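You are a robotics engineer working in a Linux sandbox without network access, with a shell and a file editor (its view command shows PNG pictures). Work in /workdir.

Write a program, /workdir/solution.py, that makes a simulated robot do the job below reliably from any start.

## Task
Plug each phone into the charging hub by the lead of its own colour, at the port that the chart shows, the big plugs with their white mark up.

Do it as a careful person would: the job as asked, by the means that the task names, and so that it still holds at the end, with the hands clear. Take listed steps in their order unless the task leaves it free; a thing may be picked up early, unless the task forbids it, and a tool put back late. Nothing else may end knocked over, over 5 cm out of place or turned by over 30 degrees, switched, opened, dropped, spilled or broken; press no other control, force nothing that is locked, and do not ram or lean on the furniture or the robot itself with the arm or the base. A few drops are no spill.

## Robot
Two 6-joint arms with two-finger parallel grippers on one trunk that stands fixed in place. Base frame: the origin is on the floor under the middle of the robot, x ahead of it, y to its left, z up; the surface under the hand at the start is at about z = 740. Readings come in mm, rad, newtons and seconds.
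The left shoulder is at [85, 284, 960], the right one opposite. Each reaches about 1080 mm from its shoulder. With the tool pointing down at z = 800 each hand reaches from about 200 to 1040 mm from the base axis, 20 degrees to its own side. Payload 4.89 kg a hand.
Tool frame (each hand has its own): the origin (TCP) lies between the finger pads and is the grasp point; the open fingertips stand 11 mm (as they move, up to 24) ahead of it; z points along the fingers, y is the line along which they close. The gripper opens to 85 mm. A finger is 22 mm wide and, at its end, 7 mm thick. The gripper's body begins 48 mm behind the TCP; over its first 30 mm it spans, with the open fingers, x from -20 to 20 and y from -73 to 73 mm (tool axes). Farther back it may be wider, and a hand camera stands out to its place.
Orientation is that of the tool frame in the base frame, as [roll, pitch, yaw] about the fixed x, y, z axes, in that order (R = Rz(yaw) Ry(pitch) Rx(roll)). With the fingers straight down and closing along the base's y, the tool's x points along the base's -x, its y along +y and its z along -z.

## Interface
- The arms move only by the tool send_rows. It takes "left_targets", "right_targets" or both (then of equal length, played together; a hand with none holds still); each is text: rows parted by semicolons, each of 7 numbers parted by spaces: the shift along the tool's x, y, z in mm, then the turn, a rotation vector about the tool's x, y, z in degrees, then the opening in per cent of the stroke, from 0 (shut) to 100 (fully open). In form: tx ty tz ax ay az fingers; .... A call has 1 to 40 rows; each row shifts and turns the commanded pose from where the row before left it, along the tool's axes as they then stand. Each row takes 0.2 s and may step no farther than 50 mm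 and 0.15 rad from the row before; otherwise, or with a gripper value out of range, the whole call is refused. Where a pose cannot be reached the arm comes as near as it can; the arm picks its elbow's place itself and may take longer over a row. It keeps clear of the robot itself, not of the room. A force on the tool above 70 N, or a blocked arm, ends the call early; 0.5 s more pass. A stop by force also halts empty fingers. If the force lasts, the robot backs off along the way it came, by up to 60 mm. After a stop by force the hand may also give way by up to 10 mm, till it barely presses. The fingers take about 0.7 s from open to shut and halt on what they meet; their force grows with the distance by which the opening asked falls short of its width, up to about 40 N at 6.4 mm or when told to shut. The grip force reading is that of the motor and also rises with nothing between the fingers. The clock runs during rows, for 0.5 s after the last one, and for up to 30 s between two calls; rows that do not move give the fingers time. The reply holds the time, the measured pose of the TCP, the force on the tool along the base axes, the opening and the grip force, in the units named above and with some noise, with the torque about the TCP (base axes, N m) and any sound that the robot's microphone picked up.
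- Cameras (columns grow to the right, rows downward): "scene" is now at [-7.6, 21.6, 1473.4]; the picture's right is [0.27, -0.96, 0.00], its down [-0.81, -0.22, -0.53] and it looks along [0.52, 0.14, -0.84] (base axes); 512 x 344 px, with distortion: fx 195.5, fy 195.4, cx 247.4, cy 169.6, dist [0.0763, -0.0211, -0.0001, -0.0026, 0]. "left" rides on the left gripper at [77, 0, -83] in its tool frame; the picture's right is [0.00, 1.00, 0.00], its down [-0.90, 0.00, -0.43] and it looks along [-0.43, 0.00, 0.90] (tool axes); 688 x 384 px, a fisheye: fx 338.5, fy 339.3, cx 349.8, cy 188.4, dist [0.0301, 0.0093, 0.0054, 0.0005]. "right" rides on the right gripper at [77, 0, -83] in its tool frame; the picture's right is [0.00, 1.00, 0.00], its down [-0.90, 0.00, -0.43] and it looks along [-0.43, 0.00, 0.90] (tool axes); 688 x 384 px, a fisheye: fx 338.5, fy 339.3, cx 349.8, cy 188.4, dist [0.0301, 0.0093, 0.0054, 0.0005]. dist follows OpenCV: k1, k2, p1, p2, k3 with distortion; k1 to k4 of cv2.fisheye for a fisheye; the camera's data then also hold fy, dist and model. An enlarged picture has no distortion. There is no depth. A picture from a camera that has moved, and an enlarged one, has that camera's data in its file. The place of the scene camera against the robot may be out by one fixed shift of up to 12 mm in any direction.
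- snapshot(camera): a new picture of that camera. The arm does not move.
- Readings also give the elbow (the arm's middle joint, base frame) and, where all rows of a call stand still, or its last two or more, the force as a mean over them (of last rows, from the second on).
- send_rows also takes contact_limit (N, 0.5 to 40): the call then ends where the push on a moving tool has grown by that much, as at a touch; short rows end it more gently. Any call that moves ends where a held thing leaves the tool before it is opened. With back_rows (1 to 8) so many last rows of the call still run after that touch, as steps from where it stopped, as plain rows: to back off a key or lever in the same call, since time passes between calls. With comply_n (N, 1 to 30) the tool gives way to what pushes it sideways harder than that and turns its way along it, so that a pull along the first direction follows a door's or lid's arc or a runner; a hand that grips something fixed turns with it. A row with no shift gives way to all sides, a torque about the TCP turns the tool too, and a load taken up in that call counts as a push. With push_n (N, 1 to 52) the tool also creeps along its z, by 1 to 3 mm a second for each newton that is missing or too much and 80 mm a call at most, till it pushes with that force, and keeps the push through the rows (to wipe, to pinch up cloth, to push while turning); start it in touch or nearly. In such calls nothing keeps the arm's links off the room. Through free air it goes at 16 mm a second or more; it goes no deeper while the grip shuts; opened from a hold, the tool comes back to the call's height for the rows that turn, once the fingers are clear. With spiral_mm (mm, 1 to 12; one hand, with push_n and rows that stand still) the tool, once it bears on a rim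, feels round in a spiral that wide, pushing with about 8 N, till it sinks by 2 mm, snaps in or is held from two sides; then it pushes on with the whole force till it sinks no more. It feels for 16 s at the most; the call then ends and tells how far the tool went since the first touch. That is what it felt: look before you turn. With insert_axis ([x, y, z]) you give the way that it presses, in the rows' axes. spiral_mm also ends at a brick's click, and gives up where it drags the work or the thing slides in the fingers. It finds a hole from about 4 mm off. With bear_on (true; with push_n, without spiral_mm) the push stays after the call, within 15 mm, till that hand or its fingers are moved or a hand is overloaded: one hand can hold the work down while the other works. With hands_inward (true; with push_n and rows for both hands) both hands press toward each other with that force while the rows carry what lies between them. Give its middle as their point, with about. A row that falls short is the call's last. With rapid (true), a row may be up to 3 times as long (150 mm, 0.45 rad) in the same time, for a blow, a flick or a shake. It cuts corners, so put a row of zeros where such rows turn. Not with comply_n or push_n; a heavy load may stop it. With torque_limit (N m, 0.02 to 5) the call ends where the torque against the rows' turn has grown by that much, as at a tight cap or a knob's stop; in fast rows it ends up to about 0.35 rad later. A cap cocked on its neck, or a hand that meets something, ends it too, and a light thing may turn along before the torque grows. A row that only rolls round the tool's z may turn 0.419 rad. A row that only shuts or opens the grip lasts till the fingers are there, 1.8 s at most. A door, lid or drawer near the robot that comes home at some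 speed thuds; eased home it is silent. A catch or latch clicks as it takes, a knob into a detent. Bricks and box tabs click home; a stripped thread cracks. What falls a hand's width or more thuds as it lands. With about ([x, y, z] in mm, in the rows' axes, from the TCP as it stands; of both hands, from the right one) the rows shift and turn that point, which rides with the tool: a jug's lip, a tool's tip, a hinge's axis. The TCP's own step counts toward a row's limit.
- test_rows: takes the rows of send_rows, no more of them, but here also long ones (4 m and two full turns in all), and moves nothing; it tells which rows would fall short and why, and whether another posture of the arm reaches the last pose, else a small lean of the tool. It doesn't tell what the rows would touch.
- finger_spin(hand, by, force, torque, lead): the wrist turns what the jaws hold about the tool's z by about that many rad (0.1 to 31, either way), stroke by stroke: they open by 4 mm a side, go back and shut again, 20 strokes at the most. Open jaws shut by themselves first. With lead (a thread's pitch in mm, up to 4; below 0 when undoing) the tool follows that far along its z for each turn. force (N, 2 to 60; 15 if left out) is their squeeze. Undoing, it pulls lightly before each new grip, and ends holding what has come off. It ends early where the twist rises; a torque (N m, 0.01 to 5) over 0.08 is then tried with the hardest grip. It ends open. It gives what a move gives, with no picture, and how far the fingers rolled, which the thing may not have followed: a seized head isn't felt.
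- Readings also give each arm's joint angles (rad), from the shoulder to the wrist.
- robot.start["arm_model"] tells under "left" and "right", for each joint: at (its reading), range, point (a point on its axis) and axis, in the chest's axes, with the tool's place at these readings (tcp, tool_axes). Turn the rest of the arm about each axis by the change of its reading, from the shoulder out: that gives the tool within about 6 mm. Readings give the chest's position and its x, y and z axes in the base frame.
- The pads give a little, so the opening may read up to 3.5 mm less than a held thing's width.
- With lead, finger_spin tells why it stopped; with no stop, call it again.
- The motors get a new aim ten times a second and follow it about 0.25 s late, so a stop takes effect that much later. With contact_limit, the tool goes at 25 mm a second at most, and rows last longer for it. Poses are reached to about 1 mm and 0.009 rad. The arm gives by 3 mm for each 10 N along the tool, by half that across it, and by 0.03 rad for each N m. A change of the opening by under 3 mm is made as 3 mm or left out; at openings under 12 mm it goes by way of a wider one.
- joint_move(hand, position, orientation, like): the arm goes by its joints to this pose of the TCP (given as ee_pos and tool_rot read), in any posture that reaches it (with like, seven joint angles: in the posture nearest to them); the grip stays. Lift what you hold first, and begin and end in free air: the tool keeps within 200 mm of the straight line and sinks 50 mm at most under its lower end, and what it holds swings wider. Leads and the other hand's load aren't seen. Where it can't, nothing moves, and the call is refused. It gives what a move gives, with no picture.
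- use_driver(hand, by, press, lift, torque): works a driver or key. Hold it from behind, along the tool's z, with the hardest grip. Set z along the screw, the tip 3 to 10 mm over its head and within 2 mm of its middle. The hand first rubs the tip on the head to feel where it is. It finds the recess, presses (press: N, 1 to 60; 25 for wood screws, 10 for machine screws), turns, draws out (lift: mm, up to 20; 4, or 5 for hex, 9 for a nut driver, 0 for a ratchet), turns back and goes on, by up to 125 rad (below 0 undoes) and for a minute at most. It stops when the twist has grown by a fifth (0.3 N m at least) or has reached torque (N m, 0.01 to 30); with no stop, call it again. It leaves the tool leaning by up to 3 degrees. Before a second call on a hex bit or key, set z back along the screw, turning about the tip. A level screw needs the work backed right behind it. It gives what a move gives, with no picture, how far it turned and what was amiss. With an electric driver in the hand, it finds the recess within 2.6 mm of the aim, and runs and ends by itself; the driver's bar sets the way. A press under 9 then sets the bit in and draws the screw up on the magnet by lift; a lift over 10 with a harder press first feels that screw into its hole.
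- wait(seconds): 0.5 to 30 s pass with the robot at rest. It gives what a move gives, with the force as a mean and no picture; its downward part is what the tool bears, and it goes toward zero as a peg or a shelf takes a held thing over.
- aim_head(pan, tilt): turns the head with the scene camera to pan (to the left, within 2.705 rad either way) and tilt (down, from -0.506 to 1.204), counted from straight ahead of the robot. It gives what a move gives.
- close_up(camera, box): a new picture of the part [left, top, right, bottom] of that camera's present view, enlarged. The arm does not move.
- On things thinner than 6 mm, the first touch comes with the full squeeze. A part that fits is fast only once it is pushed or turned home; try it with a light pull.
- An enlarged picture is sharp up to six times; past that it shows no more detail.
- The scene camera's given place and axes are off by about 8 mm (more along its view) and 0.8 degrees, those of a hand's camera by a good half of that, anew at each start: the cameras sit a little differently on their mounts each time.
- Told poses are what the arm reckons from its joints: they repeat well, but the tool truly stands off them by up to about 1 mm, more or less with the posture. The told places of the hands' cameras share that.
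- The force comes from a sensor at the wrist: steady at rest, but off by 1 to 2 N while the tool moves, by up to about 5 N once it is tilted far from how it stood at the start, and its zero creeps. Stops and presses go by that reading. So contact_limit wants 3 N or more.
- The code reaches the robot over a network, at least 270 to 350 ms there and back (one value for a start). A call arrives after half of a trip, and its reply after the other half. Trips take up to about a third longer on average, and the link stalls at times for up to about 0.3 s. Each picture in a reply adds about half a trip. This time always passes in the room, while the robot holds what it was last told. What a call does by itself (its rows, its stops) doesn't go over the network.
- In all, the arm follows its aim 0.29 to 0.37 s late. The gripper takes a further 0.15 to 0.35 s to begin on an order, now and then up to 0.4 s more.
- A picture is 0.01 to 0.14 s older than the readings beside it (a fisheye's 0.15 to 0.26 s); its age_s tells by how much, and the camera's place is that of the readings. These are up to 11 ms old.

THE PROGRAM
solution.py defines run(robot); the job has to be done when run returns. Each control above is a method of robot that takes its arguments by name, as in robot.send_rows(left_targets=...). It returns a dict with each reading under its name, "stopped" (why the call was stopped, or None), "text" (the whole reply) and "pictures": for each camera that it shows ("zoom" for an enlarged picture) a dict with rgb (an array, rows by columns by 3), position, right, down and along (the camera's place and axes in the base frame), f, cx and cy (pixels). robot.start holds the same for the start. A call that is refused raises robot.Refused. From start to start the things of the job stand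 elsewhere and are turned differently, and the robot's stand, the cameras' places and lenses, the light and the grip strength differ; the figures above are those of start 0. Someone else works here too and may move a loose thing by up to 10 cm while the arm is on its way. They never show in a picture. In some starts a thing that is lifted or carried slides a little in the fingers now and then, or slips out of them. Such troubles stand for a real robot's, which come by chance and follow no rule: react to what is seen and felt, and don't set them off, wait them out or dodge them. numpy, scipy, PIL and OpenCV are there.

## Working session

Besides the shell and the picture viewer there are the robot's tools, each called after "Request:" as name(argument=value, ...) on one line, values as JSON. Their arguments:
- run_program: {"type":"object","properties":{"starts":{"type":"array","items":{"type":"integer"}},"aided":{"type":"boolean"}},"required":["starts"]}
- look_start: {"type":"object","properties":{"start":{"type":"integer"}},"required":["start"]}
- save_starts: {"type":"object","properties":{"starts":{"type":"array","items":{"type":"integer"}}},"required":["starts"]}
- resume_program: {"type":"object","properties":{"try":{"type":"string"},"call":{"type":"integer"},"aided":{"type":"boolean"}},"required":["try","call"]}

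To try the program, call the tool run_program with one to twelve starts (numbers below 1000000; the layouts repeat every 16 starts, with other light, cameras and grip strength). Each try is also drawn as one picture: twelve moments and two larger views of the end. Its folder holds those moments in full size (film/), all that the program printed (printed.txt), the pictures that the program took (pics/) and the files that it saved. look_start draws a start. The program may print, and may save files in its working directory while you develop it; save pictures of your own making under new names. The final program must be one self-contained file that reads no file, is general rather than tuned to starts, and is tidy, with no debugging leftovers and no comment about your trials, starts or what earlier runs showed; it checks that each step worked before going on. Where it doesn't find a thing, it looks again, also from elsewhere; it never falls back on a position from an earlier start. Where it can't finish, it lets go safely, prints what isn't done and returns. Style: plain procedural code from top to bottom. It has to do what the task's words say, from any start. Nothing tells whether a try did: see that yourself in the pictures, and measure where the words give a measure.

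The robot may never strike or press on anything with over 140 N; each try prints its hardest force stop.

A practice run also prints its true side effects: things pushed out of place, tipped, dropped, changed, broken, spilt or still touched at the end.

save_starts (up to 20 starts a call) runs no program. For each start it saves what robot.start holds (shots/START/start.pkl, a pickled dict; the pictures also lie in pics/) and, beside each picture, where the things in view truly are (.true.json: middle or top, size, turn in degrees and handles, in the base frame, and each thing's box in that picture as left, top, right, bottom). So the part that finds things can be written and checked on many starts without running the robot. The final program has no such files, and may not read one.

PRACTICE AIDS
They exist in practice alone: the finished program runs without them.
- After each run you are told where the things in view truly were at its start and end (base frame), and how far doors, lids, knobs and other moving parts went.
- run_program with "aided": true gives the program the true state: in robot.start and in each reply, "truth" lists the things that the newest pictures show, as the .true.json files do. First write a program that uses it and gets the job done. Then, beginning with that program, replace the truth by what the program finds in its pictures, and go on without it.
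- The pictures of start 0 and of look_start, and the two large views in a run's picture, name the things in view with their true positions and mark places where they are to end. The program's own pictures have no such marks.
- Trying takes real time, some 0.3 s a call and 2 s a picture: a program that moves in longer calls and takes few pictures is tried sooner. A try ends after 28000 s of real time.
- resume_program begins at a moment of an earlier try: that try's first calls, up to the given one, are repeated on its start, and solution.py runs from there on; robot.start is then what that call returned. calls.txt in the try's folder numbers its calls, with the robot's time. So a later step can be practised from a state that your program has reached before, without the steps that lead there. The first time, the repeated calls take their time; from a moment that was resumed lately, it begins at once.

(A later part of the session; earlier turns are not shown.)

View /workdir/v/a.png

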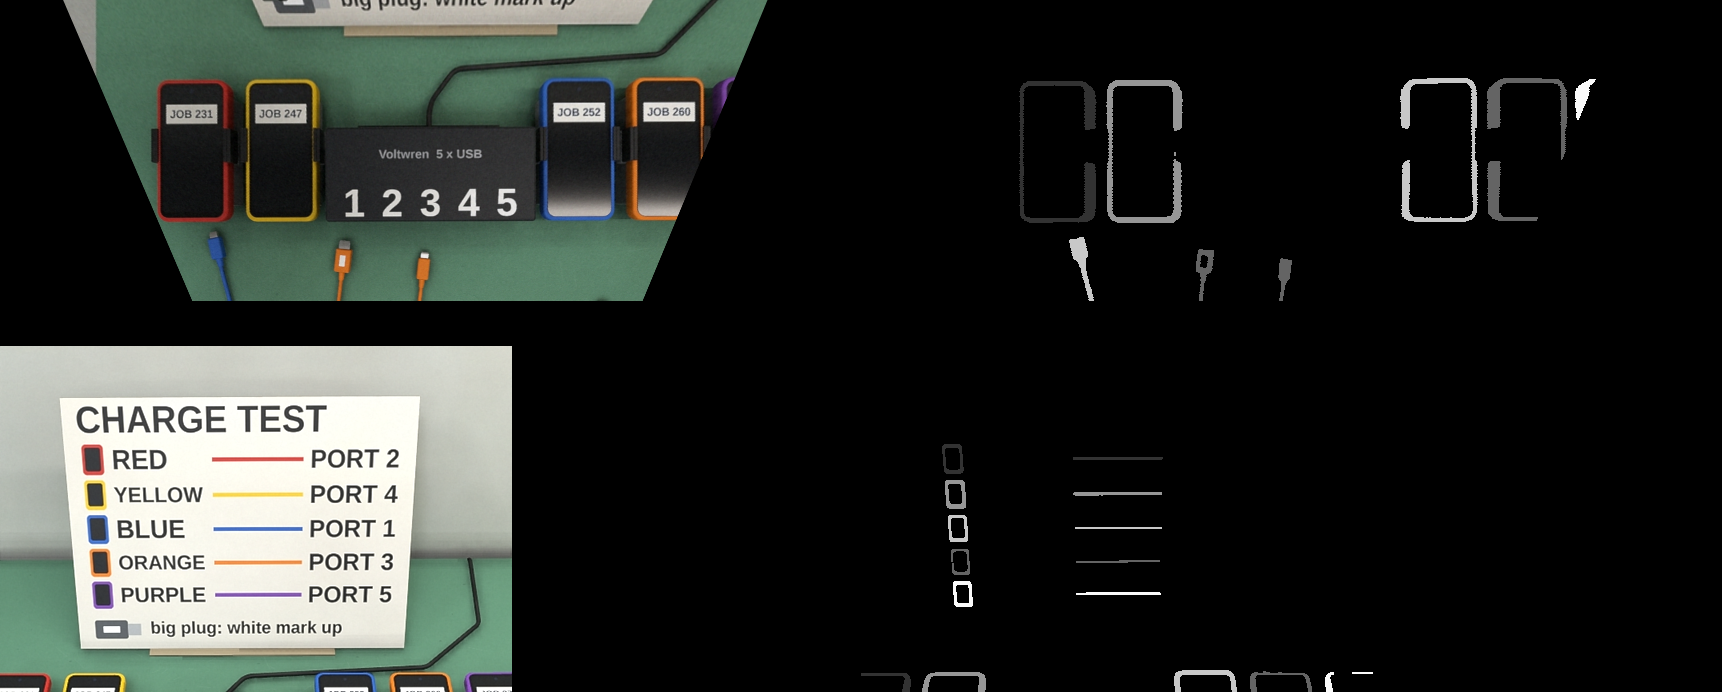

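```bash
cd /workdir && ls -la . src runs && cat src/a_head.py
```

```text
.:
total 92
drwxr-xr-x  8 agent agent 4096 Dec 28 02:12 .
drwxr-xr-x 22 root  root  4096 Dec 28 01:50 ..
-rw-r--r--  1 agent agent 2487 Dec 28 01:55 base.py
-rw-r--r--  1 agent agent  872 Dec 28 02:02 base2.py
-rw-r--r--  1 agent agent  176 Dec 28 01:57 c0.npy
-rw-r--r--  1 agent agent 1942 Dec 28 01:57 cal0.py
-rw-r--r--  1 agent agent 1142 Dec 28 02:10 col.py
-rw-r--r--  1 agent agent  539 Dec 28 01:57 m1.py
-rw-r--r--  1 agent agent  645 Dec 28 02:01 m2.py
-rw-r--r--  1 agent agent 1929 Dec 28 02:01 m3.py
-rw-r--r--  1 agent agent  617 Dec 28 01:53 mont.py
-rw-r--r--  1 agent agent  909 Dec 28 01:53 mont2.py
drwxr-xr-x  2 agent agent 4096 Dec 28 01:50 pics
drwxr-xr-x 12 agent agent 4096 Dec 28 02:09 runs
drwxr-xr-x 18 agent agent 4096 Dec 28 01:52 shots
-rw-r--r--  1 agent agent 4223 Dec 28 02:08 solution.py
drwxr-xr-x  2 agent agent 4096 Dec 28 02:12 src
drwxr-xr-x  3 agent agent 4096 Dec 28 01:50 start0
-rw-r--r--  1 agent agent 1462 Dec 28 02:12 t1.py
-rw-r--r--  1 agent agent  667 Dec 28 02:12 t2.py
-rw-r--r--  1 agent agent  774 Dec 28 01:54 tile.py
drwxr-xr-x  2 agent agent 4096 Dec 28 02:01 v

runs:
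total 48
drwxr-xr-x 12 agent agent 4096 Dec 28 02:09 .
drwxr-xr-x  8 agent agent 4096 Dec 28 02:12 ..
drwxr-xr-x  4 agent agent 4096 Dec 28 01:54 002_start0
drwxr-xr-x  4 agent agent 4096 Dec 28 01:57 003_start0
drwxr-xr-x  4 agent agent 4096 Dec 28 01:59 004_start0
drwxr-xr-x  4 agent agent 4096 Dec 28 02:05 005_start0
drwxr-xr-x  4 agent agent 4096 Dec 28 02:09 006_start1
drwxr-xr-x  4 agent agent 4096 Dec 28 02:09 006_start2
drwxr-xr-x  4 agent agent 4096 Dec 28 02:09 006_start3
drwxr-xr-x  4 agent agent 4096 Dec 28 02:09 006_start6
drwxr-xr-x  4 agent agent 4096 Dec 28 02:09 006_start7
drwxr-xr-x  4 agent agent 4096 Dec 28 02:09 006_start9

src:
total 24
drwxr-xr-x 2 agent agent  4096 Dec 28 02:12 .
drwxr-xr-x 8 agent agent  4096 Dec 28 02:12 ..
-rw-r--r-- 1 agent agent  3535 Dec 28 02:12 a_head.py
-rw-r--r-- 1 agent agent 10714 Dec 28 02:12 b_see.py
"""Plug each phone into the charging hub by the lead of its own colour.

The chart is read with the head camera. Each hand camera is calibrated on the
numbers on the hub. Then the plugs are moved one at a time: look at the socket,
look at the plug, grip it, carry it, measure it in the fingers, push it home.

Lengths are in mm and angles in degrees. A pose is a pair (point, axes), with
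the axes as columns. A plug's x axis runs toward its tongue and its z axis
through the white mark. The row frame has its origin on the mat under the
hub's middle socket, x into the sockets and y to the left.
"""
import cv2
import numpy as np
from scipy.ndimage import binary_fill_holes, map_coordinates
from scipy.optimize import least_squares, linear_sum_assignment
from scipy.spatial.transform import Rotation

HANDS = ("left", "right")
SIDE = {"left": 1, "right": -1}
UP = np.array([0.0, 0.0, 1.0])
FINGERS_DOWN = np.diag([-1.0, 1.0, -1.0])
TIP_AHEAD = 23.8          # fingertips ahead of the TCP, nearly shut
FINGER_WIDTH = 22.0
FINGER_THICKNESS = 7.0
STROKE = 85.0
REACH = 890.0             # from an arm's first axis, with the fingers down

# Hue from, hue to, least saturation.
COLOURS = {"red": (-25, 15, 0.45), "orange": (15, 38, 0.58), "yellow": (38, 70, 0.45),
           "blue": (195, 245, 0.42), "purple": (250, 310, 0.30)}
LABEL = {name: i + 1 for i, name in enumerate(COLOURS)}
MAT_TINT = np.array([0.70, 1.0, 0.81])
MAT_HEIGHT = 740.0

HUB_HEIGHT = 55.0
HUB_HALF_WIDTH = 97.0
PORT_PITCH = 36.0
DIGITS_BEHIND = 17.5      # numbers on the hub's top, behind its face
SOCKET_HEIGHT = 31.0
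PHONE_TOP = 36.5
PHONE_HALF = (71.0, 35.0)

# Half sizes of the body, length of the tongue, half sizes of the socket's rim.
PLUGS = {"big": {"half": np.array([13.0, 8.5, 4.55]), "tongue": 9.0, "rim": (7.0, 3.15)},
         "small": {"half": np.array([12.0, 6.5, 4.05]), "tongue": 6.6, "rim": (5.15, 2.25)}}
MATE = {"big": "small", "small": "big"}
EDGE_RADIUS = 2.1
SLEEVE = (9.0, 3.43, 2.6)  # length and radii of the sleeve behind the body
CORD_RADIUS = 2.0
MARK_HALF = (6.05, 3.03)


# ---------------------------------------------------------------- geometry

def axes_of(yaw=0.0, pitch=0.0, roll=0.0):
    """Axes whose x is turned left by yaw and raised by pitch."""
    return Rotation.from_euler("ZYX", [yaw, -pitch, roll], degrees=True).as_matrix()


def angles_of(axes):
    yaw, pitch, roll = Rotation.from_matrix(axes).as_euler("ZYX", degrees=True)
    return yaw, -pitch, roll


def wrapped(angle):
    return (angle + 180.0) % 360.0 - 180.0


def unit(vector):
    return vector / np.linalg.norm(vector)


def chained(outer, inner):
    return outer[0] + outer[1] @ inner[0], outer[1] @ inner[1]


def inverse(pose):
    return -pose[1].T @ pose[0], pose[1].T


def from_frame(pose, points):
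    return pose[0] + np.asarray(points, float) @ pose[1].T


def to_frame(pose, points):
    return (np.asarray(points, float) - pose[0]) @ pose[1]


def nudged(pose, change):
    """The pose shifted and turned (rotation vector, degrees) along its own axes."""
    turn = Rotation.from_rotvec(change[3:6], degrees=True).as_matrix()
    return chained(pose, (np.asarray(change[:3], float), turn))


def grid_of(half_x, half_y, step):
    """Plane coordinates of a picture that has x upward and y to the left."""
    x = -np.arange(-round(half_x / step), round(half_x / step) + 1) * step
    y = -np.arange(-round(half_y / step), round(half_y / step) + 1) * step
    return np.stack(np.broadcast_arrays(x[:, None], y[None, :], 0.0), axis=-1)
```

```bash
cd /workdir && cat src/b_see.py && cat t1.py && cat tile.py && nproc
```

```text
# ---------------------------------------------------------------- pictures

def view_of(picture, mount):
    """An enlarged picture with its colours evened out and its camera's pose."""
    left, _, right = np.linalg.svd(np.array([picture[k] for k in ("right", "down", "along")]).T)
    told = np.array(picture["position"], float), left @ right
    rgb = picture["rgb"].astype(np.float32) / 255
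    hue, saturation, value = cv2.split(cv2.cvtColor(rgb, cv2.COLOR_RGB2HSV))
    mat = (hue > 100) & (hue < 175) & (saturation > 0.15) & (value > 0.25) & (value < 0.9)
    if mat.mean() > 0.08:
        tint = np.median(rgb[mat], axis=0)
        rgb = rgb * np.clip(MAT_TINT * tint[1] / tint, 0.88, 1.12).astype(np.float32)
    return {"rgb": rgb, "labels": colour_labels(rgb), "told": told, "pose": nudged(told, mount),
            "f": picture["f"], "centre": np.array([picture["cx"], picture["cy"]])}


def colour_labels(rgb):
    hue, saturation, value = cv2.split(cv2.cvtColor(cv2.GaussianBlur(rgb, (0, 0), 0.7), cv2.COLOR_RGB2HSV))
    hue = np.where(hue > 330, hue - 360, hue)
    labels = np.zeros(hue.shape, np.uint8)
    for name, (low, high, least) in COLOURS.items():
        mask = (hue >= low) & (hue < high) & (saturation > least) & (value * saturation > 0.09)
        labels[cv2.morphologyEx(mask.astype(np.uint8), cv2.MORPH_OPEN, np.ones((2, 2)), anchor=(0, 0)) > 0] = LABEL[name]
    return labels


def project(view, points):
    local = to_frame(view["pose"], points)
    return local[..., :2] / np.maximum(local[..., 2:], 1.0) * view["f"] + view["centre"]


def flattened(view, image, plane, grid):
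    """The image as it lies on a plane, and where the view covers that plane."""
    pixels = project(view, from_frame(plane, grid)).astype(np.float32)
    size = np.array(image.shape[1::-1])
    covered = ((pixels >= 0) & (pixels <= size - 1)).all(axis=-1)
    mode = cv2.INTER_NEAREST if image.dtype == np.uint8 else cv2.INTER_LINEAR
    return cv2.remap(image, pixels[..., 0], pixels[..., 1], mode), covered


def crossing(views, points):
    """The point where the cameras' rays through these points meet, and by how much they miss it."""
    origins = [view["pose"][0] for view in views]
    across = [np.eye(3) - np.outer(unit(p - o), unit(p - o)) for o, p in zip(origins, points)]
    point = np.linalg.solve(sum(across), sum(a @ o for a, o in zip(across, origins)))
    return point, max(np.linalg.norm(a @ (point - o)) for a, o in zip(across, origins))


def best_match(image, pattern):
    """Best correlation of the pattern, and its offset (up, left) from the image's middle in pixels."""
    scores = cv2.matchTemplate(image.astype(np.float32), pattern.astype(np.float32), cv2.TM_CCOEFF_NORMED)
    peak = np.array(np.unravel_index(np.argmax(scores), scores.shape))
    offset = (np.array(scores.shape) - 1) / 2 - peak
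    for axis, line in enumerate((scores[:, peak[1]], scores[peak[0], :])):
        if 0 < peak[axis] < len(line) - 1:
            before, top, after = line[peak[axis] - 1:peak[axis] + 2]
            offset[axis] -= 0.5 * (before - after) / min(before - 2 * top + after, -1e-9)
    return float(scores.max()), offset


def find_pattern(view, image, plane, reach, yaws, pattern, step):
    """Slide and turn a pattern over a plane. Gives the best score and the pattern's pose."""
    grid = grid_of(*((np.array(pattern.shape) - 1) / 2 * step + reach), step)
    best = -1.0, plane
    for yaw in yaws:
        turned = nudged(plane, [0, 0, 0, 0, 0, yaw])
        score, offset = best_match(flattened(view, image, turned, grid)[0], pattern)
        if score > best[0]:
            best = score, (from_frame(turned, [*(offset * step), 0]), turned[1])
    return best


# ---------------------------------------------------------------- hub, phones and chart

def find_digits(view, plane, reach, yaws):
    """Pose of the row of five white numbers on the hub's black top, or None."""
    x, y, _ = np.moveaxis(grid_of(18, 92, 2.0), -1, 0)
    pattern = (abs(x) < 12) & (abs((y + PORT_PITCH / 2) % PORT_PITCH - PORT_PITCH / 2) < 8) & (abs(y) < 85)
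    white = view["rgb"].min(axis=2)
    blur = 2.5 * view["f"] / np.linalg.norm(plane[0] - view["pose"][0])
    pattern = cv2.GaussianBlur(pattern.astype(np.float32), (0, 0), 1.2)
    score, pose = find_pattern(view, cv2.GaussianBlur(white, (0, 0), blur), plane, np.array(reach), yaws, pattern, 2.0)
    return pose if score > 0.62 else None


def glyph_of(mask):
    box = mask[rows.min():rows.max() + 1, columns.min():columns.max() + 1].astype(np.float32)
    glyph = cv2.GaussianBlur(cv2.resize(box, (20, 28), interpolation=cv2.INTER_AREA), (0, 0), 1.0).ravel()
    return unit(glyph - glyph.mean())


def hub_digits(view, plane):
    """Middle, foot and shape of each number on the hub, from left to right; None unless all five show."""
    grid = grid_of(17, 92, 0.2)
    white, covered = flattened(view, view["rgb"].min(axis=2), plane, grid)
    bright = white > np.percentile(white[covered], [30, 95]).mean()
    count, parts, stats, _ = cv2.connectedComponentsWithStats(bright.astype(np.uint8))
    inside = cv2.erode(covered.astype(np.uint8), np.ones((5, 5)), borderValue=0) > 0
    digits = []
    for part in np.argsort(stats[:, 0]):
        mask = parts == part
        if part and 100 < stats[part, 4] * 0.04 < 400 and inside[mask].all():
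            middle = grid[mask].mean(axis=0)
            foot = [grid[mask][:, 0].min(), middle[1], 0]
            digits.append((from_frame(plane, middle), from_frame(plane, foot), glyph_of(mask)))
    return digits if len(digits) == 5 else None


def fit_mount(views, sightings):
    """The camera's error on its mount that makes all views agree on where the five numbers are."""
    pixels = [project(view, points) for view, points in zip(views, sightings)]

    def misfit(x):
        errors = [x[:3] / 50, x[3:6] / 5]
        for view, seen in zip(views, pixels):
            points = x[6:].reshape(5, 3)
            moved = dict(view, pose=nudged(view["told"], x[:6]))
            scale = np.linalg.norm(points[2] - view["told"][0]) / view["f"]
            errors.append((project(moved, points) - seen).ravel() * scale)
        return np.concatenate(errors)

    fit = least_squares(misfit, np.r_[np.zeros(6), np.mean(sightings, axis=0).ravel()], method="lm")
    return fit.x[:6], fit.x[6:].reshape(5, 3), float(np.sqrt(np.mean(fit.fun ** 2)))


def find_phone(view, colour, row):
    """Pose of the socket in the near end of the phone with a rim of this colour, or None."""
    mask = (view["labels"] == LABEL[colour]).astype(np.float32)
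    plane = nudged(row, [PHONE_HALF[0], 0, PHONE_TOP, 0, 0, 0])
    stages = (2.0, 2.0, (70, 430), range(-12, 13, 6)), (0.5, 1.0, (6, 6), np.arange(-4, 4.1, 0.5))
    for step, blur, reach, yaws in stages:
        x, y, _ = np.moveaxis(abs(grid_of(PHONE_HALF[0] + 6, PHONE_HALF[1] + 6, step)), -1, 0)
        depth = np.hypot(np.maximum(x - PHONE_HALF[0] + 11, 0), np.maximum(y - PHONE_HALF[1] + 11, 0)) - 11
        pattern = np.exp(-0.5 * ((depth + 1.5) / (1 + blur)) ** 2)
        sigma = blur * view["f"] / np.linalg.norm(plane[0] - view["pose"][0])
        score, plane = find_pattern(view, cv2.GaussianBlur(mask, (0, 0), sigma), plane, np.array(reach), yaws, pattern, step)
    if score < 0.55:
        return None
    return nudged(plane, [-PHONE_HALF[0], 0, SOCKET_HEIGHT - PHONE_TOP, 0, 0, 0])


def find_rim(view, socket, kind, reach):
    """Where the light rim of an empty socket appears on the socket's face, or None."""
    half_y, half_z = PLUGS[kind]["rim"]
    z, y, _ = np.moveaxis(abs(grid_of(half_z + 1.5, half_y + 1.5, 0.1)), -1, 0)
    pattern = np.exp(-0.5 * (np.maximum(y - half_y, z - half_z) / 0.4) ** 2)
    face = socket[0], socket[1][:, [2, 1, 0]] * [1, 1, -1]
    white = view["rgb"].min(axis=2)
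    size = 2 * int(1.2 * view["f"] / np.linalg.norm(socket[0] - view["pose"][0])) + 1
    lines = cv2.morphologyEx(white, cv2.MORPH_TOPHAT, np.ones((size, size)))
    score, pose = find_pattern(view, lines, face, np.array([reach, reach]), [0], pattern, 0.1)
    return pose[0] if score > 0.5 else None


def chart_line(view, colour):
    """The two ends of the chart's straight line of this colour, or None."""
    count, parts = cv2.connectedComponents((view["labels"] == LABEL[colour]).astype(np.uint8))
    white = view["rgb"].min(axis=2)
    best = None
    for part in range(1, count):
        points = np.argwhere(parts == part)[:, ::-1]
        middle = points.mean(axis=0)
        _, spread, directions = np.linalg.svd(points - middle, full_matrices=False)
        if len(points) < 60 or spread[0] < 8 * spread[1]:
            continue
        along = (points - middle) @ directions[0]
        ends = middle + np.outer([along.min(), along.max()], directions[0])
        beside = middle + np.outer([-0.1, 0.1], directions[1]) * np.ptp(along)
        on_paper = map_coordinates(white, beside.T[::-1], order=1).min() > 0.75 * np.percentile(white, 90)
        if on_paper and (best is None or np.ptp(along) > np.linalg.norm(best[1] - best[0])):
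            best = ends
    return best


def read_chart(view, glyphs):
    """For each colour, which of the hub's numbers ends its line of the chart; None if unsure."""
    lines = [chart_line(view, colour) for colour in COLOURS]
    if any(line is None for line in lines):
        return None
    up = np.sign(view["pose"][1][2, 1])
    lines = np.array([line[np.argsort(-up * line[:, 0])] for line in lines])
    column = np.linalg.svd(lines[:, 1] - lines[:, 1].mean(axis=0))[2][0]
    column *= -up * np.sign(column[1])
    grey = view["rgb"].mean(axis=2)
    likeness = []
    for start, end in lines:
        right, down = (end - start) / 300, column * np.linalg.norm(end - start) / 300
        strip = cv2.warpAffine(grey, np.c_[right, down, end - 55 * down], (400, 110),
                               flags=cv2.INTER_CUBIC | cv2.WARP_INVERSE_MAP, borderMode=cv2.BORDER_REPLICATE)
        ink = strip < np.percentile(strip[:, 20:250], [4, 80]).mean()
        count, parts, stats, _ = cv2.connectedComponentsWithStats(ink.astype(np.uint8))
        letters = [i for i in range(1, count) if 25 < stats[i, 3] < 90 and stats[i, 1] > 0
                   and stats[i, 1] + stats[i, 3] < 110 and stats[i, 0] + stats[i, 2] < 400]
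        if len(letters) < 3:
            return None
        likeness.append(np.array(glyphs) @ glyph_of(parts == max(letters, key=lambda i: stats[i, 0])))
    likeness = np.array(likeness)
    rows, ports = linear_sum_assignment(-likeness)
    if (likeness.argmax(axis=1) != ports).any() or likeness[rows, ports].min() < 0.6:
        return None
    return dict(zip(COLOURS, ports))

import pickle,glob,time
exec(open('src/a_head.py').read()+open('src/b_see.py').read())
np.set_printoptions(precision=2,suppress=True,linewidth=170)
Z=np.zeros(6)
for f in sorted(glob.glob('runs/006*/log.pkl')):
    L=pickle.load(open(f,'rb'));t=time.time()
    v=view_of(L[1],Z)
    plane=(np.array([640,0,795.]),np.eye(3))
    p=find_digits(v,plane,(200,350),range(-24,25,4))
    print(f,p[0],angles_of(p[1])[0],time.time()-t)
    v=view_of(L[6],Z)
    p=find_digits(v,p,(35,35),range(-4,5,2));print(' hand',p[0],angles_of(p[1])[0])
    d=hub_digits(v,p)
    print(' ',read_chart(view_of(L[2],Z),[x[2] for x in d]),read_chart(view_of(L[1],Z),[x[2] for x in d]))
    row=nudged(p,[-17.5,0,-55,0,0,0])
    t=time.time()
    for c in COLOURS:
        s=find_phone(v,c,row)
        print('  ',c,None if s is None else (to_frame(row,s[0]),angles_of(s[1])[0].round(1)),end='')
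    print(time.time()-t)
L=pickle.load(open('runs/003_start0/log.pkl','rb'))
V=[view_of(p,Z) for p in L if p['tag']=='hub']
p=(np.array([647,100,795.]),np.eye(3))
for it in range(2):
    D=[hub_digits(v,find_digits(v,p,(20,20),[0])) for v in V];print([d is not None for d in D])
    m,P,e=fit_mount([v for v,d in zip(V,D) if d],[np.array([x[0] for x in d]) for d in D if d]);print(m,P,e)
    for v in V: v['pose']=nudged(v['told'],m)
V=[view_of(p,m) for p in L if p['tag']=='phone']
s=(np.array([631,251,770.]),np.eye(3))
pts=[find_rim(v,s,'small',6) for v in V];print(pts,crossing(V,pts))
import cv2,sys,numpy as np
def tile(ims,cols,out,size=None):
    if size: ims=[cv2.resize(i,(size,int(i.shape[0]*size/i.shape[1])),interpolation=cv2.INTER_AREA) for i in ims]
    H=max(i.shape[0] for i in ims);W=max(i.shape[1] for i in ims)
    rows=(len(ims)+cols-1)//cols
    o=np.zeros((rows*H,cols*W,3),np.uint8)
    for k,i in enumerate(ims):
        if i.ndim==2: i=cv2.cvtColor(i,cv2.COLOR_GRAY2BGR)
        o[k//cols*H:k//cols*H+i.shape[0],k%cols*W:k%cols*W+i.shape[1]]=i
    cv2.imwrite(out,o)
if __name__=='__main__':
    cols=int(sys.argv[1]);size=int(sys.argv[2])
    ims=[]
    for f in sys.argv[3:]:
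        i=cv2.imread(f)
        cv2.putText(i,f.split('/')[-1][:-4],(5,18),0,0.6,(0,255,255),2)
        ims.append(i)
    tile(ims,cols,'v/a.png',size or None)
2
```

```bash
cd /workdir && cat base.py base2.py; cat solution.py | tail -80
```

```text
import numpy as np, cv2, pickle, time
from scipy.spatial.transform import Rotation as Rot

def pose_of(r, hand):
    return np.array(r[hand+'_ee_pos'], float), Rot.from_euler('xyz', r[hand+'_tool_rot']).as_matrix()

def tool_R(yaw=0., pitch=0., roll=0.):
    # yaw about z; pitch>0 leans the fingers forward (camera looks more level)
    return Rot.from_euler('ZYX',[yaw,-pitch,roll],degrees=True).as_matrix() @ np.diag([-1.,1,-1])

def rows_to(p0,R0,p1,R1,grip,step=45.,turn=0.13):
    rv=Rot.from_matrix(R0.T@R1).as_rotvec()
    n=int(max(1,np.ceil(np.linalg.norm(p1-p0)/step),np.ceil(np.linalg.norm(rv)/turn)))
    rows=[];R=R0
    for i in range(n):
        t=R.T@(p1-p0)/n
        rows.append('%.3f %.3f %.3f %.4f %.4f %.4f %.1f'%(*t,*np.degrees(rv/n),grip))
        R=R@Rot.from_rotvec(rv/n).as_matrix()
    return rows

class Rig:
    def __init__(s,robot):
        s.robot=robot; s.r=robot.start; s.log=[]; s.grip={'left':100,'right':100}
    def go(s,hand,p,R,grip=None,still=2,step=45.,**kw):
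        if grip is not None: s.grip[hand]=grip
        g=s.grip[hand]
        p0,R0=pose_of(s.r,hand)
        rows=rows_to(p0,R0,np.array(p,float),R,g,step)+['0 0 0 0 0 0 %.1f'%g]*still
        t=time.time()
        s.r=r=s.robot.send_rows(**{hand+'_targets':';'.join(rows)},**kw)
        print('go',hand,np.round(p,1),'->',r[hand+'_ee_pos'],r[hand+'_tool_rot'],'F',r.get(hand+'_mean force',r[hand+'_ft_force']),'M',r[hand+'_moment'],'w',r[hand+'_width'],r[hand+'_finger_force'],r['stopped'],round(time.time()-t,2),r['time'])
        return r
    def zoom(s,cam,box,tag=''):
        z=s.robot.close_up(camera=cam,box=[int(b) for b in box])
        p=dict(z['pictures']['zoom']);p['tag']=tag;p['cam']=cam;p['r']={k:v for k,v in s.r.items() if k!='pictures'};p['truth']=z.get('truth')
        s.log.append(p)
        return z
    def zoom_at(s,hand,X,half,tag=''):
        p,R=pose_of(s.r,hand)
        q=R.T@(np.array(X,float)-p)-[77,0,-83]
        c=np.array([q[1],-.903*q[0]-.429*q[2],-.429*q[0]+.903*q[2]])
        rr=np.hypot(c[0],c[1]);th=np.arctan2(rr,c[2]);th*=1+.03*th*th
        u=349.8+338.5*th*c[0]/max(rr,1e-9);v=188.4+339*th*c[1]/max(rr,1e-9)
        h=338*half/np.linalg.norm(c)
        return s.zoom(hand,[max(0,u-h),max(0,v-h),min(688,u+h),min(384,v+h)],tag)
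    def aim(s,hand,X,dist,R,**kw):
        d=R@np.array([-.3,0,.954])
        s.go(hand,np.array(X,float)-d*dist-R@np.array([77,0,-83.]),R,**kw)
    def save(s):
        pickle.dump(s.log,open('log.pkl','wb'))
class Rig2(Rig):
    def __init__(s,robot):
        Rig.__init__(s,robot); s.cmd={h:pose_of(s.r,h) for h in ('left','right')}
    def go(s,hand,p,R,grip=None,still=2,step=45.,**kw):
        if grip is not None: s.grip[hand]=grip
        g=s.grip[hand]
        p0,R0=s.cmd[hand];p=np.array(p,float)
        rows=rows_to(p0,R0,p,R,g,step)+['0 0 0 0 0 0 %.1f'%g]*still
        t=time.time()
        s.r=r=s.robot.send_rows(**{hand+'_targets':';'.join(rows)},**kw)
        pm,Rm=pose_of(r,hand)
        s.cmd[hand]=(p,R) if not r['stopped'] else (pm,R)
        print('go',np.round(p,1),'err',np.round(pm-p,1),np.round(Rot.from_matrix(Rm@R.T).as_rotvec()*1000),'F',r.get(hand+'_mean force',r[hand+'_ft_force']),'M',r[hand+'_moment'],'w',r[hand+'_width'],r['stopped'],[l for l in r['text'].split('\n') if 'sound' in l or 'click' in l or 'hear' in l],r['time'])
        return r

def tool_R(yaw=0., pitch=0., roll=0.):
    # yaw about z; pitch>0 leans the fingers forward (camera looks more level)
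    return Rot.from_euler('ZYX',[yaw,-pitch,roll],degrees=True).as_matrix() @ np.diag([-1.,1,-1])

def rows_to(p0,R0,p1,R1,grip,step=45.,turn=0.13):
    rv=Rot.from_matrix(R0.T@R1).as_rotvec()
    n=int(max(1,np.ceil(np.linalg.norm(p1-p0)/step),np.ceil(np.linalg.norm(rv)/turn)))
    rows=[];R=R0
    for i in range(n):
        t=R.T@(p1-p0)/n
        rows.append('%.3f %.3f %.3f %.4f %.4f %.4f %.1f'%(*t,*np.degrees(rv/n),grip))
        R=R@Rot.from_rotvec(rv/n).as_matrix()
    return rows

class Rig:
    def __init__(s,robot):
        s.robot=robot; s.r=robot.start; s.log=[]; s.grip={'left':100,'right':100}
    def go(s,hand,p,R,grip=None,still=2,step=45.,**kw):
        if grip is not None: s.grip[hand]=grip
        g=s.grip[hand]
        p0,R0=pose_of(s.r,hand)
        rows=rows_to(p0,R0,np.array(p,float),R,g,step)+['0 0 0 0 0 0 %.1f'%g]*still
        t=time.time()
        s.r=r=s.robot.send_rows(**{hand+'_targets':';'.join(rows)},**kw)
        print('go',hand,np.round(p,1),'->',r[hand+'_ee_pos'],r[hand+'_tool_rot'],'F',r.get(hand+'_mean force',r[hand+'_ft_force']),'M',r[hand+'_moment'],'w',r[hand+'_width'],r[hand+'_finger_force'],r['stopped'],round(time.time()-t,2),r['time'])
        return r
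    def zoom(s,cam,box,tag=''):
        z=s.robot.close_up(camera=cam,box=[int(b) for b in box])
        p=dict(z['pictures']['zoom']);p['tag']=tag;p['cam']=cam;p['r']={k:v for k,v in s.r.items() if k!='pictures'};p['truth']=z.get('truth')
        s.log.append(p)
        return z
    def zoom_at(s,hand,X,half,tag=''):
        p,R=pose_of(s.r,hand)
        q=R.T@(np.array(X,float)-p)-[77,0,-83]
        c=np.array([q[1],-.903*q[0]-.429*q[2],-.429*q[0]+.903*q[2]])
        rr=np.hypot(c[0],c[1]);th=np.arctan2(rr,c[2]);th*=1+.03*th*th
        u=349.8+338.5*th*c[0]/max(rr,1e-9);v=188.4+339*th*c[1]/max(rr,1e-9)
        h=338*half/np.linalg.norm(c)
        return s.zoom(hand,[max(0,u-h),max(0,v-h),min(688,u+h),min(384,v+h)],tag)
    def aim(s,hand,X,dist,R,**kw):
        d=R@np.array([-.3,0,.954])
        s.go(hand,np.array(X,float)-d*dist-R@np.array([77,0,-83.]),R,**kw)
    def save(s):
        pickle.dump(s.log,open('log.pkl','wb'))
class Rig2(Rig):
    def __init__(s,robot):
        Rig.__init__(s,robot); s.cmd={h:pose_of(s.r,h) for h in ('left','right')}
    def go(s,hand,p,R,grip=None,still=2,step=45.,**kw):
        if grip is not None: s.grip[hand]=grip
        g=s.grip[hand]
        p0,R0=s.cmd[hand];p=np.array(p,float)
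        rows=rows_to(p0,R0,p,R,g,step)+['0 0 0 0 0 0 %.1f'%g]*still
        t=time.time()
        s.r=r=s.robot.send_rows(**{hand+'_targets':';'.join(rows)},**kw)
        pm,Rm=pose_of(r,hand)
        s.cmd[hand]=(p,R) if not r['stopped'] else (pm,R)
        print('go',np.round(p,1),'err',np.round(pm-p,1),np.round(Rot.from_matrix(Rm@R.T).as_rotvec()*1000),'F',r.get(hand+'_mean force',r[hand+'_ft_force']),'M',r[hand+'_moment'],'w',r[hand+'_width'],r['stopped'],[l for l in r['text'].split('\n') if 'sound' in l or 'click' in l or 'hear' in l],r['time'])
        return r
def run(robot):
    g=Rig2(robot)
    t=time.time();print('wall',t)
    g.go('left',[430,480,1060],tool_R())
    g.go('right',[430,-480,1060],tool_R())
    g.r=robot.aim_head(pan=0,tilt=0.9)
    p=robot.snapshot(camera='scene')['pictures']['scene'];p=dict(p);p['tag']='scene0';g.log.append(p)
    f=p['f'];cx=p['cx'];cy=p['cy']
    g.zoom('scene',[cx-.62*f,cy-.5*f,cx+.62*f,cy+.35*f],'scene1')
    g.zoom('scene',[cx-.32*f,cy-.5*f,cx+.32*f,cy-.06*f],'scene2')
    for h,y in (('left',60),('right',-60)):
        R=tool_R(0,-15)
        g.go(h,np.array([440,y,1190])-R@[77,0,-83],R)
        for c in (170,344,520):
            g.zoom(h,[c-125,5,c+125,255],'survey')
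        R=tool_R(0,0)
        g.go(h,np.array([540,y,1070])-R@[77,0,-83],R)
        g.zoom(h,[100,5,600,255],'row')
        g.go(h,[430,y*8,1060],tool_R())
    print('wall',time.time())
    g.save()
```

View /workdir/start0/pics/000_scene.png

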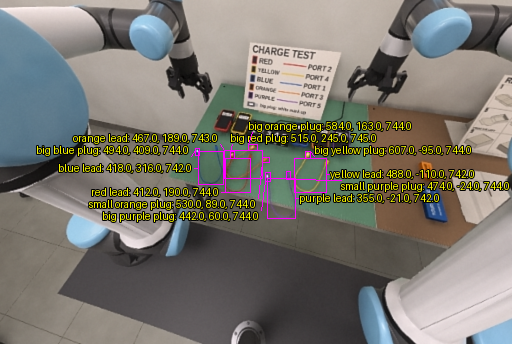

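```bash
cd /workdir && ls runs/006_start9/pics runs/003_start0/pics; python3 tile.py 4 440 runs/006_start9/pics/*zoom*.png
```

```text
runs/003_start0/pics:
000_left.json
000_left.png
000_right.json
000_right.png
000_scene.json
000_scene.png
001_zoom.json
001_zoom.png
003_zoom.json
003_zoom.png
006_zoom.json
006_zoom.png
008_zoom.json
008_zoom.png
011_zoom.json
011_zoom.png
013_zoom.json
013_zoom.png
016_zoom.json
016_zoom.png
018_zoom.json
018_zoom.png
021_zoom.json
021_zoom.png
024_zoom.json
024_zoom.png
027_zoom.json
027_zoom.png
030_zoom.json
030_zoom.png
034_zoom.json
034_zoom.png
036_zoom.json
036_zoom.png
039_zoom.json
039_zoom.png
041_zoom.json
041_zoom.png
044_zoom.json
044_zoom.png
048_zoom.json
048_zoom.png
050_zoom.json
050_zoom.png
053_zoom.json
053_zoom.png
055_zoom.json
055_zoom.png
058_zoom.json
058_zoom.png

runs/006_start9/pics:
000_left.json
000_left.png
000_right.json
000_right.png
000_scene.json
000_scene.png
005_scene.json
005_scene.png
006_zoom.json
006_zoom.png
007_zoom.json
007_zoom.png
009_zoom.json
009_zoom.png
010_zoom.json
010_zoom.png
012_zoom.json
012_zoom.png
014_zoom.json
014_zoom.png
018_zoom.json
018_zoom.png
019_zoom.json
019_zoom.png
020_zoom.json
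020_zoom.png
023_zoom.json
023_zoom.png
```

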